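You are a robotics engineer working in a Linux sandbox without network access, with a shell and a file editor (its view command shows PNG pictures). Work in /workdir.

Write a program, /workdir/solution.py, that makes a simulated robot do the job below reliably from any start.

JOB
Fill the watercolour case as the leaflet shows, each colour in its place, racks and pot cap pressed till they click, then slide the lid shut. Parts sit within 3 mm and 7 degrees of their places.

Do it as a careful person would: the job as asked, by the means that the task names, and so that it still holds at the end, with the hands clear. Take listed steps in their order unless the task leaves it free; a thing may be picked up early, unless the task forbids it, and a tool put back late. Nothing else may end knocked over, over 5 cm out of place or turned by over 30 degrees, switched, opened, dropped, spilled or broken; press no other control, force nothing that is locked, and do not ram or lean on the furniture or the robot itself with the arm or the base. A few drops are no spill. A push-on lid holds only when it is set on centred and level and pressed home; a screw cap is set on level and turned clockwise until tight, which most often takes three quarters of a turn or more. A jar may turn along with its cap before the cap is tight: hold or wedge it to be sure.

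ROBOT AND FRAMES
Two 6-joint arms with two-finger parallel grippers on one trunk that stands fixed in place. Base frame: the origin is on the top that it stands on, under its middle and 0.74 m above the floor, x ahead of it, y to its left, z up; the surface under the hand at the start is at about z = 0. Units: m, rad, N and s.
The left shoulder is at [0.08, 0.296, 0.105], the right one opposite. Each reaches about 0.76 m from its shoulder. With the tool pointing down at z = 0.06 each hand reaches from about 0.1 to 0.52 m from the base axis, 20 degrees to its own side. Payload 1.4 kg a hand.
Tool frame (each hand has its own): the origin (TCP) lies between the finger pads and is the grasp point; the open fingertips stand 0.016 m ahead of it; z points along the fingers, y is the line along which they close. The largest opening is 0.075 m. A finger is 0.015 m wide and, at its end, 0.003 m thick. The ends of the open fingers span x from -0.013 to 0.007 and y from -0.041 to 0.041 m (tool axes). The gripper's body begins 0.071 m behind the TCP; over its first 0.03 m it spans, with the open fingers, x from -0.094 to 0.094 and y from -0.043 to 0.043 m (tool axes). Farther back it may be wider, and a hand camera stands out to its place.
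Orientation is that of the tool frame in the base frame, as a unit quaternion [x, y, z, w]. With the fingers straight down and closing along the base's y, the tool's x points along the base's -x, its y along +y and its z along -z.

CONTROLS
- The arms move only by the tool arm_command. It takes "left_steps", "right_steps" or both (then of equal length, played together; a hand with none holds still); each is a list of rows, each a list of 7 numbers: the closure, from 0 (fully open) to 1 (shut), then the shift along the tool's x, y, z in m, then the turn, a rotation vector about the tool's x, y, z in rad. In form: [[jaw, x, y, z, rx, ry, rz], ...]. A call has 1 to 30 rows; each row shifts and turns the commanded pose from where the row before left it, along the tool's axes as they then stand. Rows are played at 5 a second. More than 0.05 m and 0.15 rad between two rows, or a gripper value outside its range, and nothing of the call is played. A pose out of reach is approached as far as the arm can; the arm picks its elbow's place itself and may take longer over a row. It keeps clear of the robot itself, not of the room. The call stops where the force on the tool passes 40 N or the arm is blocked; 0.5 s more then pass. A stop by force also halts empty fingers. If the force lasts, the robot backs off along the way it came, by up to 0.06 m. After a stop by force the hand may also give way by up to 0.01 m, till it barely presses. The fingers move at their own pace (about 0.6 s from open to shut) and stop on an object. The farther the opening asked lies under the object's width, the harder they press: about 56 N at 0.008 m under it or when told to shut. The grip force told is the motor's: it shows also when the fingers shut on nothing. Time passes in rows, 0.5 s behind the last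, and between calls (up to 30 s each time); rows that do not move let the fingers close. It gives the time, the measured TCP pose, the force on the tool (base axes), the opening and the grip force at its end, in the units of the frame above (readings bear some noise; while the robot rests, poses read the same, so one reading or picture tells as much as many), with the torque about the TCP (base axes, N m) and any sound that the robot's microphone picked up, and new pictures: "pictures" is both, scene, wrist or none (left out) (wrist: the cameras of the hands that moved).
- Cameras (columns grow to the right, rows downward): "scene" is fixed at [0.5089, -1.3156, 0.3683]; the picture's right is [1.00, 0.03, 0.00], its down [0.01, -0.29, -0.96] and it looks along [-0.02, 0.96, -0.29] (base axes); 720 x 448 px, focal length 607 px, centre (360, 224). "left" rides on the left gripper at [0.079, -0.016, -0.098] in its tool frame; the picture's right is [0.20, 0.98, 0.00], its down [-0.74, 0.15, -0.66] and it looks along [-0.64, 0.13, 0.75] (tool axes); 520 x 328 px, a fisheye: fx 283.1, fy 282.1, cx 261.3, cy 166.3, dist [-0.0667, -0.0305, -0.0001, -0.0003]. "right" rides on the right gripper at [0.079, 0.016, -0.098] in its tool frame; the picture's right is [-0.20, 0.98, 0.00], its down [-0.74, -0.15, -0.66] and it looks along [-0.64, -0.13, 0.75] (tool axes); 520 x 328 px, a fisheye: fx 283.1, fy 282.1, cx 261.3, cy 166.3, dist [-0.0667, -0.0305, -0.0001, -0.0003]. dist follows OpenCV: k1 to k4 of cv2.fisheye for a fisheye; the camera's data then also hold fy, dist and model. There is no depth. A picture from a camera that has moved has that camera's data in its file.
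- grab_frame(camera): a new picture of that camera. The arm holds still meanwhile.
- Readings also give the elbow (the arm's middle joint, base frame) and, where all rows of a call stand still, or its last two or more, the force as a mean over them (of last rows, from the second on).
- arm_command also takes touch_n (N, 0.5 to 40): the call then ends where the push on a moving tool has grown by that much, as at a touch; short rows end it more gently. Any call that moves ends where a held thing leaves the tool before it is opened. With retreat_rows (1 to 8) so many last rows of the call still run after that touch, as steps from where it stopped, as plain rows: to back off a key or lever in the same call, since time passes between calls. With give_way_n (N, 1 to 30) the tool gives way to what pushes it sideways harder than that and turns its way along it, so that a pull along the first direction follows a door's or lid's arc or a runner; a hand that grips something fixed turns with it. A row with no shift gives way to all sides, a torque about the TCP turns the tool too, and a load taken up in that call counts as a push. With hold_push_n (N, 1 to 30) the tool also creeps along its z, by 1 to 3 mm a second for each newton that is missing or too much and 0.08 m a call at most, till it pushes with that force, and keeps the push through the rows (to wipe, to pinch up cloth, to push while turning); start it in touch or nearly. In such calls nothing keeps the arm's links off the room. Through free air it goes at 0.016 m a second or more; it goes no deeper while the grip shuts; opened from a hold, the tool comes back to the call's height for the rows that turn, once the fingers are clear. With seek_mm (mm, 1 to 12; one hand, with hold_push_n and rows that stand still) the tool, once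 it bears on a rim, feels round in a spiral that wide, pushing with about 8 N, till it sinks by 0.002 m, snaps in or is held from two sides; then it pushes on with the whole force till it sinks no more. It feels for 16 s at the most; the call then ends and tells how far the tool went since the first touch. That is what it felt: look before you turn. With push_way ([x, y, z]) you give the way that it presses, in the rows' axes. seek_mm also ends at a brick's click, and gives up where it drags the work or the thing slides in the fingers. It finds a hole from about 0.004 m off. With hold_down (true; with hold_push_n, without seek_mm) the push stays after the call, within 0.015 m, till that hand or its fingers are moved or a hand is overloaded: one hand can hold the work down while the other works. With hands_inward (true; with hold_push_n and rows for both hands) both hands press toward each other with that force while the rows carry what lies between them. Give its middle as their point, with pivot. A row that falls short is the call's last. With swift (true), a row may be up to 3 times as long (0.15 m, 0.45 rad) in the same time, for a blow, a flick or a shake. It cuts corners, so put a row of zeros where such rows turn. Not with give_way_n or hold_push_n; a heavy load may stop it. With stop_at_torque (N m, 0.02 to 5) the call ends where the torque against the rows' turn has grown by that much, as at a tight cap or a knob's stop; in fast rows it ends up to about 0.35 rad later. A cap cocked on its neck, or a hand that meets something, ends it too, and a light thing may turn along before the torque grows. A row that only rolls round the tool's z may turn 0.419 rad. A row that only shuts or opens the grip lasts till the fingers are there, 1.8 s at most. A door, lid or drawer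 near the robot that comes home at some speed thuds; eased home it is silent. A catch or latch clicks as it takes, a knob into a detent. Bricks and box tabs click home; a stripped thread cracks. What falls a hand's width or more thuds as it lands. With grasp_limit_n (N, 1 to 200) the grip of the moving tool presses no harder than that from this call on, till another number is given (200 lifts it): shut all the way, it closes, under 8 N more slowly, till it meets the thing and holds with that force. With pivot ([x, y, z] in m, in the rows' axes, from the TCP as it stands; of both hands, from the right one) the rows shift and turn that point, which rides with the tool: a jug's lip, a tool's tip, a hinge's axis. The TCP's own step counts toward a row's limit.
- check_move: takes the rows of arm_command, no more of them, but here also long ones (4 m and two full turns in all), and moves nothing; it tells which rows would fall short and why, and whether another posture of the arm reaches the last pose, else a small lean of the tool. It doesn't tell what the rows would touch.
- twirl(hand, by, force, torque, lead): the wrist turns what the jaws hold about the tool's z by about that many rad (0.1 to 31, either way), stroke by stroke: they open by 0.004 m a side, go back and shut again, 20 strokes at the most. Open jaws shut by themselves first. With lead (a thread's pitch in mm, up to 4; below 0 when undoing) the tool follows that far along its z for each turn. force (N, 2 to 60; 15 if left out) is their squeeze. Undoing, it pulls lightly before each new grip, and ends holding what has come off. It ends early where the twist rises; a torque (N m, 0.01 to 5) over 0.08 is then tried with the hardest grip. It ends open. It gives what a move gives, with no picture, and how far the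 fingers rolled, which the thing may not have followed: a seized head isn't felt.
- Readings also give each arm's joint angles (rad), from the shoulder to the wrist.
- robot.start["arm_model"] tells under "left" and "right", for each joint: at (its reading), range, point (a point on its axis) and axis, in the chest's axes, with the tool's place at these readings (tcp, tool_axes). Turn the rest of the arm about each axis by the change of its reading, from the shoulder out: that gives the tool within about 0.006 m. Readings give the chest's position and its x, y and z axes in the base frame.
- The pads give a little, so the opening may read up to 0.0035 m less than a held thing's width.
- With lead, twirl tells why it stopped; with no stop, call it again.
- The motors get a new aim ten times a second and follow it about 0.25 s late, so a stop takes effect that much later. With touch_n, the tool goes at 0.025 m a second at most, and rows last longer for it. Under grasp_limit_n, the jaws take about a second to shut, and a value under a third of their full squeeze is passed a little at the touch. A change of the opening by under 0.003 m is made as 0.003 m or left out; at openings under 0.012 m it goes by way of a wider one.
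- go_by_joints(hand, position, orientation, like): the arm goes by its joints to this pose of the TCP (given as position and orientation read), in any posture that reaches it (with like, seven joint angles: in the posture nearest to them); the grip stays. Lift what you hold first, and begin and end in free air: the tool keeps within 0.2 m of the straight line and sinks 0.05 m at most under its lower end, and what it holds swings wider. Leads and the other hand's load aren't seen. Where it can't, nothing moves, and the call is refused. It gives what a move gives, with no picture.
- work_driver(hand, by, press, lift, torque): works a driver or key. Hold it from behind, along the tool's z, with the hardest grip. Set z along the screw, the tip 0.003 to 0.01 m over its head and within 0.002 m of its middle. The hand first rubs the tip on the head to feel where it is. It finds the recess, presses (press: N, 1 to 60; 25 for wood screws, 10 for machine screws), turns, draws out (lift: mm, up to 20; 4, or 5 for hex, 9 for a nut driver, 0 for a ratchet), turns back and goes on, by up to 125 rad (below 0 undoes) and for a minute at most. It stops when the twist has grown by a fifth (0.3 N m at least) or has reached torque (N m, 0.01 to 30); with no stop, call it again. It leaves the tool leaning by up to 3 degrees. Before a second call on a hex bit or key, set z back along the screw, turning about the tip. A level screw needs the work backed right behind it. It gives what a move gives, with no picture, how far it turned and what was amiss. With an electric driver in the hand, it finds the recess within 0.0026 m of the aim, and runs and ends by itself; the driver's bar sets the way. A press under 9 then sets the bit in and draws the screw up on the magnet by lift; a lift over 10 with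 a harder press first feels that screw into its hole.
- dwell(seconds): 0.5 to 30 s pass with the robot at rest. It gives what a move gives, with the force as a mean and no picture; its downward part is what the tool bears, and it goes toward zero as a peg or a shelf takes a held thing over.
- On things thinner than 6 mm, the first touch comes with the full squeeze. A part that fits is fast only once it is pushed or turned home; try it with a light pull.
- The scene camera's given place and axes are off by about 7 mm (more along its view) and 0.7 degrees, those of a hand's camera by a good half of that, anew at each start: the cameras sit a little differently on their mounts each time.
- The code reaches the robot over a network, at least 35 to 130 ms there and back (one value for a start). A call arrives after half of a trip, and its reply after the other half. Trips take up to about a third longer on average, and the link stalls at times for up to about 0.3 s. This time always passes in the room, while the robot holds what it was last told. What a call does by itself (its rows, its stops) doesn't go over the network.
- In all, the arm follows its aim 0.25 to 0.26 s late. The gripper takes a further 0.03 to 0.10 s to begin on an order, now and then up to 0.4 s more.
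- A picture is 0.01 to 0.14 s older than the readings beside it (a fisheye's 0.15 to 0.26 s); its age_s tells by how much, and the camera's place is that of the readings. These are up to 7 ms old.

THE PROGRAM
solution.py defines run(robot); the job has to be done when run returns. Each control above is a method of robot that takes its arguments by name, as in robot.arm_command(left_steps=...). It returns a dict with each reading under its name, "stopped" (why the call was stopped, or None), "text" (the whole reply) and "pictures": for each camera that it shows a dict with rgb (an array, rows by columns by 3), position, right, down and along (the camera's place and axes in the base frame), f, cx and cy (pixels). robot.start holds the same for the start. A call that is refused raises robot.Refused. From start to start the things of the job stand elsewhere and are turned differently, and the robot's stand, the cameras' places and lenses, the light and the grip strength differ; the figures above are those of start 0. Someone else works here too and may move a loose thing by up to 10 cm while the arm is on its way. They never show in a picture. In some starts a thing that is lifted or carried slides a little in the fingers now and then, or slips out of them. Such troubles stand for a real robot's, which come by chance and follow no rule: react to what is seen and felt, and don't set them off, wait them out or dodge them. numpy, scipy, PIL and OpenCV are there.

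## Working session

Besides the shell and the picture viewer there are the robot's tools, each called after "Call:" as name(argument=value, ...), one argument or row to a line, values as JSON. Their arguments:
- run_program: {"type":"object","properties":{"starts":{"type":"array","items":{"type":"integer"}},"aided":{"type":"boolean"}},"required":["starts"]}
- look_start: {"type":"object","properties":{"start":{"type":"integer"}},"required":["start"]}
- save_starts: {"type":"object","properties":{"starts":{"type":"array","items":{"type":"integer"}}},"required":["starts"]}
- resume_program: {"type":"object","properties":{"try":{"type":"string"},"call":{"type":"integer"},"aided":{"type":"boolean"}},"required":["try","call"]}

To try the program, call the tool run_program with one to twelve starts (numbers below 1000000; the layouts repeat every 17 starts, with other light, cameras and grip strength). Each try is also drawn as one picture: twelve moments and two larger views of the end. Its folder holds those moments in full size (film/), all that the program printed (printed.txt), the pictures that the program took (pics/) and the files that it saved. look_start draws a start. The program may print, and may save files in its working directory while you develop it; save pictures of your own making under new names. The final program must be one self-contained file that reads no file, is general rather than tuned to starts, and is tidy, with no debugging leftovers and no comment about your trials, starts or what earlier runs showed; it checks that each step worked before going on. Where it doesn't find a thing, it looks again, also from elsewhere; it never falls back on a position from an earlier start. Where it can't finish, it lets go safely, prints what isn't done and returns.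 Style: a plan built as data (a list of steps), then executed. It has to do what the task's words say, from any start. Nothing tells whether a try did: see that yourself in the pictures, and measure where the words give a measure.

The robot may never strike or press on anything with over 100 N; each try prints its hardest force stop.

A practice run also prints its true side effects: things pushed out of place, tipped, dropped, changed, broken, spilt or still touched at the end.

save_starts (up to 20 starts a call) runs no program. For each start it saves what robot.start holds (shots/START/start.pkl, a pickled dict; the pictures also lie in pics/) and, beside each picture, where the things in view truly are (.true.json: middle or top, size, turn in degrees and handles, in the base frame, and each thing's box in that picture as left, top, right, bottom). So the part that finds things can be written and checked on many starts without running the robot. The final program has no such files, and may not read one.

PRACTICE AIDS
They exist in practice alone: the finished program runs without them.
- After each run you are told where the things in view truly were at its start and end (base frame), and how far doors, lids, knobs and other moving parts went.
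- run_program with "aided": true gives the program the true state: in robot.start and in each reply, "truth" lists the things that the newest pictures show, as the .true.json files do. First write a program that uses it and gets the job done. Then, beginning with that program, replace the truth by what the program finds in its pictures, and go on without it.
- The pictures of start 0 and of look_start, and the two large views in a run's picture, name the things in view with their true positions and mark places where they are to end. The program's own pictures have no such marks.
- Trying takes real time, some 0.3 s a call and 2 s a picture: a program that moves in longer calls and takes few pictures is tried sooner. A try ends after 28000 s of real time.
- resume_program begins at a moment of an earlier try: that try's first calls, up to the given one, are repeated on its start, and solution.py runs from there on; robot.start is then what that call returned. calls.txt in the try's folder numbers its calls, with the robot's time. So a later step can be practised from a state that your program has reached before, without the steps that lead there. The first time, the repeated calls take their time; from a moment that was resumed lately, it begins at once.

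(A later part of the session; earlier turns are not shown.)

```bash
cd /workdir && ls && wc -l src/*.py
```

```text
bak
base.py
build.sh
cal.pkl
cal0.pkl
cal1.pkl
cal10.pkl
cal11.pkl
cal12.pkl
cal13.pkl
cal14.pkl
cal15.pkl
cal16.pkl
cal2.pkl
cal3.pkl
cal4.pkl
cal5.pkl
cal6.pkl
cal7.pkl
cal8.pkl
cal9.pkl
dbg.py
dbg2.py
dev.py
dl.py
ex6.py
fake.py
fr.pkl
fr0.pkl
fr17.pkl
fr34.pkl
holds.pkl
lib.py
lst.py
mp.py
o1
o2
old
pics
room0.pkl
room1.pkl
room10.pkl
room11.pkl
room12.pkl
room13.pkl
room14.pkl
room15.pkl
room16.pkl
room2.pkl
room3.pkl
room4.pkl
room5.pkl
room6.pkl
room7.pkl
room8.pkl
room9.pkl
runs
shots
solution.py
src
start0
survey.pkl
t10.py
t15.py
t18.py
t19.py
t20.py
t21.py
t22.py
t23.py
t24.py
t25.py
t26.py
t27.py
t28.py
t29.py
t30.py
t31.py
t32.py
t33.py
t34.py
t35.py
t36.py
t37.py
t7.py
vw.py
x1.py
x2.py
x3.py
x4.py
x5.py
x6.py
x7.py
x8.py
x9.py
  235 src/a_geometry.py
  426 src/b_vision.py
  127 src/c_scene.py
  173 src/d_arm.py
   92 src/e_calibration.py
  140 src/f_parts.py
  155 src/g_room.py
   91 src/h_survey.py
  105 src/i_find.py
  143 src/j_grasps.py
  280 src/k_worker.py
   13 src/l_plan.py
 1980 total
```

```bash
cd /workdir && cat src/k_worker.py src/l_plan.py
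```

```text
# ---------------------------------------------------------------- handling

GRIP_FORCES = {"pan": 30, "rack": 40, "well": 20, "pot": 20, "cap": 20, "brush": 25, "lid": 56}
IN_HAND_DOUBT = np.diag([0.0015, 0.0007, 0.0015, 0.01, 0.05, 0.01]) ** 2
TIP = MM * np.array([[-6, 0, 16], [7, 0, 16]])


@dataclass
class Step:
    name: str
    kind: Kind
    seat: tuple             # in the case, in mm
    rim: float = 0.0        # how far over the seat the edge lies that the part has to pass, in mm
    colour: str = None
    click: tuple = None     # where on the part to press it home, in mm

    @property
    def T(self):
        return pose(MM * np.array(self.seat))


def entries(step):
    """The ways to lead a part into its seat with one corner first, each as poses in the case, and what each is worth.

    The tilted part comes down beside its place till it touches, sweeps level till its low corner
    meets the seat's corner, and sinks. The last pose is the one that the corner then has.
    """
    kind, dip = step.kind, min(step.rim + 0.3, 3.8)
    ways, worths = [], []
    for angle, offset in zip(*combinations(np.arange(8) * np.pi / 4 if kind.round else np.arange(1, 8, 2) * np.pi / 4, (-4.5, -2))):
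        side = np.array([np.cos(angle), np.sin(angle), 0])
        corner = kind.half * (side if kind.round else np.round(side))
        drop = np.cross(UP, corner / kind.half ** 2) * MM * dip * (1 if kind.round else 0.54)
        along = side * (-1 if kind is CAP_KIND else 1)
        stations = ((offset, 22, 1), (offset, 4, 1), (offset, -dip - 2, 1), (2, -dip - 2, 1), (5, -dip - 3.5, 1),
                    (4, -dip - 5, 1), (1, -dip - 4.5, 0), (0, -dip, 1))
        ways.append([step.T @ pose(corner + MM * (a * along + (step.rim + z) * UP)) @ rot(lean * drop) @ pose(-corner)
                     for a, z, lean in stations])
        worths.append(-0.0008 * offset)
    return np.array(ways), np.array(worths)


def close_fit(view, kind, wire, T, doubt, reaches, **options):
    """A fit in one close picture, which tells a small part's distance only roughly."""
    ray = np.r_[unit(apply(T, kind.middle) - view.eye), 0, 0, 0]
    noise = np.outer(ray, ray) * (0.00003 / kind.half.max()) ** 2
    found = fit(view, wire, T, doubt + noise, reaches, paint_at(view, kind, T), **options)
    found.T = nudge(T, doubt @ np.linalg.solve(doubt + noise, between(T, found.T)))
    return found


class Worker:
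    def __init__(self, robot):
        self.robot, self.arms = robot, [Arm(robot, "left"), Arm(robot, "right")]
        self.room, self.hands, self.busy = None, [], None

    def survey(self):
        view = View(self.robot.start["pictures"]["scene"])
        view.balance(grey_gain(view.rgb, ~view.blocked))
        view.blocked |= view.cover_balls(np.vstack([arm.balls() for arm in self.arms] + [MAST_BALLS]))
        bench = find_bench(view)
        room = self.room = Room(self.arms, bench)
        points = bench_points(room)

        def away(arm):
            return norm(arm.root[:2] - apply(bench, (-0.25, 0, 0))[:2])

        main, second = sorted(self.arms, key=away)
        for arm in self.arms:
            arm.sync()
        self.hands, self.busy = [main], second
        self.use(main)
        views = scan(room, main, points, 5, (0, FULL_GAP, 0.03))
        if away(second) < 0.6:
            self.hands.append(second)
            self.use(second)
            own, others = (norm(points[:, :2] - arm.root[:2]) for arm in (second, main))
            views += scan(room, second, points[own < np.clip(others + 0.15, 0.35, away(second) + 0.05)], 14, (0, FULL_GAP, 0.03))
        calibrate(room, views)
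        hulls = [apply(room.case.T, MM * box_corners(*upright(CASE_LENGTH, CASE_WIDTH, CASE_HEIGHT))),
                 apply(room.leaflet, MM * leaflet_corners())]
        find_parts(room, [view.without(hulls) for view in views], points)

    def use(self, arm):
        if self.busy is not arm:
            self.room.park(self.busy)
            self.busy = arm

    def go(self, arm, tool):
        """Travel to a pose of the tool and take a picture there."""
        self.use(arm)
        self.room.travel(arm, inverse(arm.root, tool), still=2)
        return self.room.look(arm)

    def spot(self, part, view, reach=0.01, height=0.0015):
        """Fit a part that should lie at rest in a picture; height is the doubt in that."""
        kind, room = part.kind, self.room
        view = view.without([apply(other.T, other.kind.corners) for other in room.parts
                             if other is not part and other.seat is not None and other.kind is PAN_KIND])
        size = kind.half.max()
        T = sweep(view, kind.wire, part.T, reach, 0 if kind.round and part.T[2, 2] > 0.9 else reach / 3 / size / DEG, size)
        guesses = [T]
        for grow in (0.003, -0.003) * (reach > 0.005):
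            rest = room.settled(kind, levelled(T), grow)
            if all(norm(between(guess, rest)[3:]) > 0.08 for guess in guesses):
                guesses.append(rest)
        fits = [close_fit(view, kind, kind.wire, guess, np.diag([0.003, 0.003, height, lean, lean, 0.05]) ** 2, (6, 4, 2.5))
                for guess in guesses for lean in [0.004 + 0.1 * norm(between(guess, levelled(guess))[3:])]]
        found = max(fits, key=lambda found: found.score + 0.03 * (found is fits[0]))
        note("spot", part.kind.name, part.colour, ["%.2f" % f.score for f in fits], between(part.T, found.T))
        if found.score < 0.4:
            raise Trouble(f"the {part.kind.name} is not where it was")
        part.T = found.T

    def spot_held(self, arm, view):
        kind, T, turn = arm.held.kind, view.tool @ arm.hold, both_parts(view.tool)
        found = close_fit(view, kind, kind.upper_wire, T, turn @ IN_HAND_DOUBT @ turn.T, (12, 8, 5, 3, 2),
                          blocked=view.off_lens if kind is PAN_KIND else None,
                          hidden=lambda points, eye: behind(*(apply(inv(self.room.case.T), p) for p in (points, eye)), CASE_WALLS[:4]))
        note("held score %.2f n %d" % (found.score, found.count), between(arm.hold, inv(view.tool) @ found.T))
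        arm.hold, arm.held.T = inv(view.tool) @ found.T, found.T

    def spot_case(self, view):
        """The case's pose as a picture has it."""
        room = self.room
        racks = [part for part in room.parts if part.kind is RACK_KIND and part.seat is not None]
        view = view.without([apply(part.T, part.kind.corners) for part in room.parts if part not in racks])

        def wire(eye, up):
            tops = np.vstack([RACK_TOP[:0]] + [RACK_TOP + np.r_[rack.seat[:3, 3], 0, 0, 0, 0] for rack in racks])
            return np.vstack([case_wire(eye), tops[~behind(tops[:, :3], eye, CASE_WALLS)]])

        found = max((fit(view, wire, T, (0.003, 0.003, 0.003, 0.01, 0.01, 0.02), (6, 4, 2.5))
                     for T in (room.case.T, sweep(view, wire, room.case.T, 0.01, 3, 0.1))), key=lambda found: found.score)
        note("case score %.2f n %d" % (found.score, found.count), between(room.case.T, found.T))
        if found.score < 0.5:
            raise Trouble("the case is not where it was")
        room.case.T = level(found.T)
        for part in room.parts:
            if part.seat is not None:
                part.T = room.case.T @ part.seat
        return found.T

    def feel(self, arm, part, grasp):
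        """Touch the ground on both sides of a part, which tells its height better than pictures; False if it is too low."""
        room, tips = self.room, np.vstack([TIP + (0, side * (grasp.opening / 2 + 0.001), 0) for side in (1, -1)])

        def heights(tool):
            return np.array([(apply(tool, tips)[:, 2] - room.ground(apply(tool, tips), grow=grow)).min() for grow in (0.003, -0.003)])

        wanted, rest = part.T @ grasp.T, room.settled(part.kind, levelled(part.T))
        error = part.middle[2] - apply(rest, part.kind.middle)[2]
        if abs(error) > 0.007 or heights(wanted)[1] - error > 0.016:
            return False
        arm.glide(hover(wanted, 0.012), wanted, shift(z=error - heights(wanted)[1] - 0.006) @ wanted, still=2)
        felt = min(heights(arm.tool), key=lambda height: abs(height - error))
        note("feel: seen %.1f felt" % (error / MM), heights(arm.tool) / MM, arm.force)
        if abs(felt - error) < 0.005:
            ray = unit(part.middle - apply(hover(wanted), arm.mount[:3, 3]))
            part.T = pose((felt - error) * ray / ray[2]) @ part.T
        return True

    def take(self, part, move):
        arm, grasp = move.arm, move.grasp
        arm.opening, part.T = grasp.opening, move.start
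        self.spot(part, self.go(arm, hover(part.T @ grasp.T)))
        felt = self.feel(arm, part, grasp)
        if not felt:
            arm.glide(hover(part.T @ grasp.T, 0.012), part.T @ grasp.T, still=2)
        self.spot(part, self.room.look(arm), 0.004, 0.0004 if felt else 0.0015)
        wanted = part.T @ grasp.T
        for attempt in range(7):
            miss = apply(inv(wanted) @ arm.tool, PAD) - PAD
            note("miss", between(np.eye(4), inv(wanted) @ arm.tool))
            if np.all(np.abs(miss) < np.array([0.002, 0.003, 0.001]) * (1 + attempt / 5)):
                break
            arm.glide(*[hover(wanted, 0.01)] * (attempt > 0), wanted, pace=0.008)
        else:
            raise Trouble(f"the hand did not get to the {part.kind.name}")
        arm.grip(0, grasp_limit_n=GRIP_FORCES[part.kind.name])
        miss = apply(inv(wanted) @ arm.tool, PAD) - PAD
        note("gap %.1f" % (arm.gap / MM), arm.reply[arm.name + "_grip_force"], miss / MM)
        if not -0.005 < arm.gap - grasp.width < 0.003:
            raise Trouble(f"the {part.kind.name} was not gripped")
        arm.held, arm.hold = part, pose(-miss * (1, 0, 1)) @ inv(grasp.shut)
        arm.glide(hover(arm.tool), pace=0.02)

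    def release(self, arm, opening):
        """Stop pushing, let go and draw back; a picture from there."""
        arm.push(0 * UP, still=1)
        arm.held.T, arm.held = arm.tool @ arm.hold, None
        arm.grip(opening)
        arm.glide(hover(arm.tool, 0.015), hover(arm.tool), still=2)
        return self.room.look(arm)

    def put(self, part, move):
        arm = move.arm
        self.spot_held(arm, self.go(arm, hover(move.end @ inv(arm.hold))))
        wanted = move.end @ inv(arm.hold)
        arm.glide(hover(wanted, 0.012), shift(z=-0.002) @ wanted, pace=0.008)
        note("put", between(wanted, arm.tool))
        view = self.release(arm, move.grasp.opening)
        part.T = level(part.T @ inv(move.end) @ level(move.end)) @ inv(level(move.end)) @ move.end
        self.spot(part, view)

    def insert(self, part, move, step):
        arm, room = move.arm, self.room
        equal = inv(room.case.T @ step.T) @ move.end
        view = self.go(arm, hover(move.end @ inv(arm.hold)))
        for _ in range(4):
            self.spot_held(arm, view)
            case = self.spot_case(view)
            ways, worths = entries(step)
            ways = case @ ways @ equal @ inv(arm.hold)
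            load = np.c_[apply(arm.hold, part.kind.rim), np.zeros(len(part.kind.rim))]
            boxes = [box for box in room.boxes([part]) if (box[0][2, 3] + MM * box[2][2]) > MM * (step.seat[2] + step.rim + 1.5)]
            q = inverse(arm.root, ways)
            gaps = [room.clearance(arm, q[:, [0, 1, 2, -1]], arm.gap, None, boxes).min(1) + 0.002,
                    room.low_gap(placed(ways[:, :3], load), boxes).min(1) - 0.0015]
            gaps = np.where(arm.slack(q).min(1) > 0, np.min(gaps, 0), -1)
            best = (np.minimum(gaps, 0.004) + 0.1 * gaps + worths).argmax()
            note("ways", best, (gaps / MM).round(1).tolist())
            way = ways[best, :-1]
            arm.glide(*way[:2], still=0)
            arm.glide(way[2], pace=0.006)
            arm.glide(*shift(z=between(way[2], arm.tool)[2] + 0.0003) @ way[3:5], pace=0.005)
            arm.glide(*way[5:], pace=0.008, still=2)
            view = room.look(arm)
            self.spot_held(arm, view)
            off = between(np.eye(4), inv(self.spot_case(view) @ step.T) @ view.tool @ arm.hold @ inv(equal))
            note("OFF", off, arm.force)
            if norm(off[:2]) < 0.0025 and off[2] < MM * max(step.rim - 2, 2):
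                break
            arm.glide(hover(arm.tool), still=2)
            view = room.look(arm)
        else:
            raise Trouble(f"the {step.name} would not go in")
        view = self.release(arm, move.grasp.width + 0.011)
        case = self.spot_case(view)
        part.T = case @ step.T @ equal
        found = close_fit(view, part.kind, part.kind.upper_wire, part.T, np.diag([0.002, 0.002, 0.001, 0.05, 0.05, 0.05]) ** 2, (6, 4, 2.5))
        note("SEATED %.2f" % found.score, between(np.eye(4), inv(case @ step.T) @ found.T @ inv(equal)), truth(part.kind.name, np.array(step.seat) + part.kind.middle / MM))
        part.seat = step.T @ equal
        if step.click:
            self.press(arm, apply(case @ step.T, MM * np.array(step.click)))

    def press(self, arm, point):
        """Press on a point with the shut fingers till it clicks."""
        arm.grip(0)
        tips = apply(arm.tool, TIP)
        lowest = np.average(tips, 0, np.exp((tips[:, 2].min() - tips[:, 2]) / 0.002))
        touch = pose(point - lowest) @ arm.tool
        arm.glide(hover(touch, 0.012), shift(z=-0.001) @ touch)
        heard = []
        for force in (6, 12, 17, 22, 28):
            arm.push(-force * UP, pace=0.01, still=2)
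            note("press", force, between(touch, arm.tool), arm.force)
            heard.append(arm.reply.get("heard"))
            if "snap" in heard:
                break
        arm.glide(hover(touch), still=2)

    def install(self, step):
        room = self.room
        part = min((part for part in room.parts if part.kind is step.kind and part.seat is None and part.colour == step.colour),
                   key=lambda part: norm(part.middle - apply(room.case.T, step.T[:3, 3])))
        while part.seat is None:
            beneath = [other for other in room.parts if other.seat is not None and other.kind in (RACK_KIND, POT_KIND)
                       and norm((other.seat - step.T)[:2, 3]) < other.kind.half.max()]
            move = first_move(room, self.hands, part, room.case.T @ step.T, beneath)
            if move is None:
                raise Trouble(f"the {step.name} is out of reach")
            note("==", step.name, move.arm.name, move.last)
            self.take(part, move)
            if move.last:
                self.insert(part, move, step)
            else:
                self.put(part, move)


# ---------------------------------------------------------------- the job, in the leaflet's order

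PLAN = [
    *(Step("rack", RACK_KIND, (*seat, 11), 2, click=(CELL_PITCH / 2, 0, RACK[2])) for seat in RACK_SEATS),
    *(Step(colour + " pan", PAN_KIND, (RACK_SEATS[k // 5][0] + CELL_PITCH * (k % 5 - 2), RACK_SEATS[k // 5][1], 14), 7, colour)
      for k, colour in enumerate(PAINTS)),
    *(Step("well", WELL_KIND, (*seat, 15.4), 3) for seat in WELL_SEATS),
    Step("pot", POT_KIND, (*POT_SEAT, 15.4), 3),
    Step("cap", CAP_KIND, (*POT_SEAT, 32), 7.4, click=(0, 0, CAP[1])),
    Step("brush", BRUSH_KIND, (-38, 0, 27), 4),
]
```

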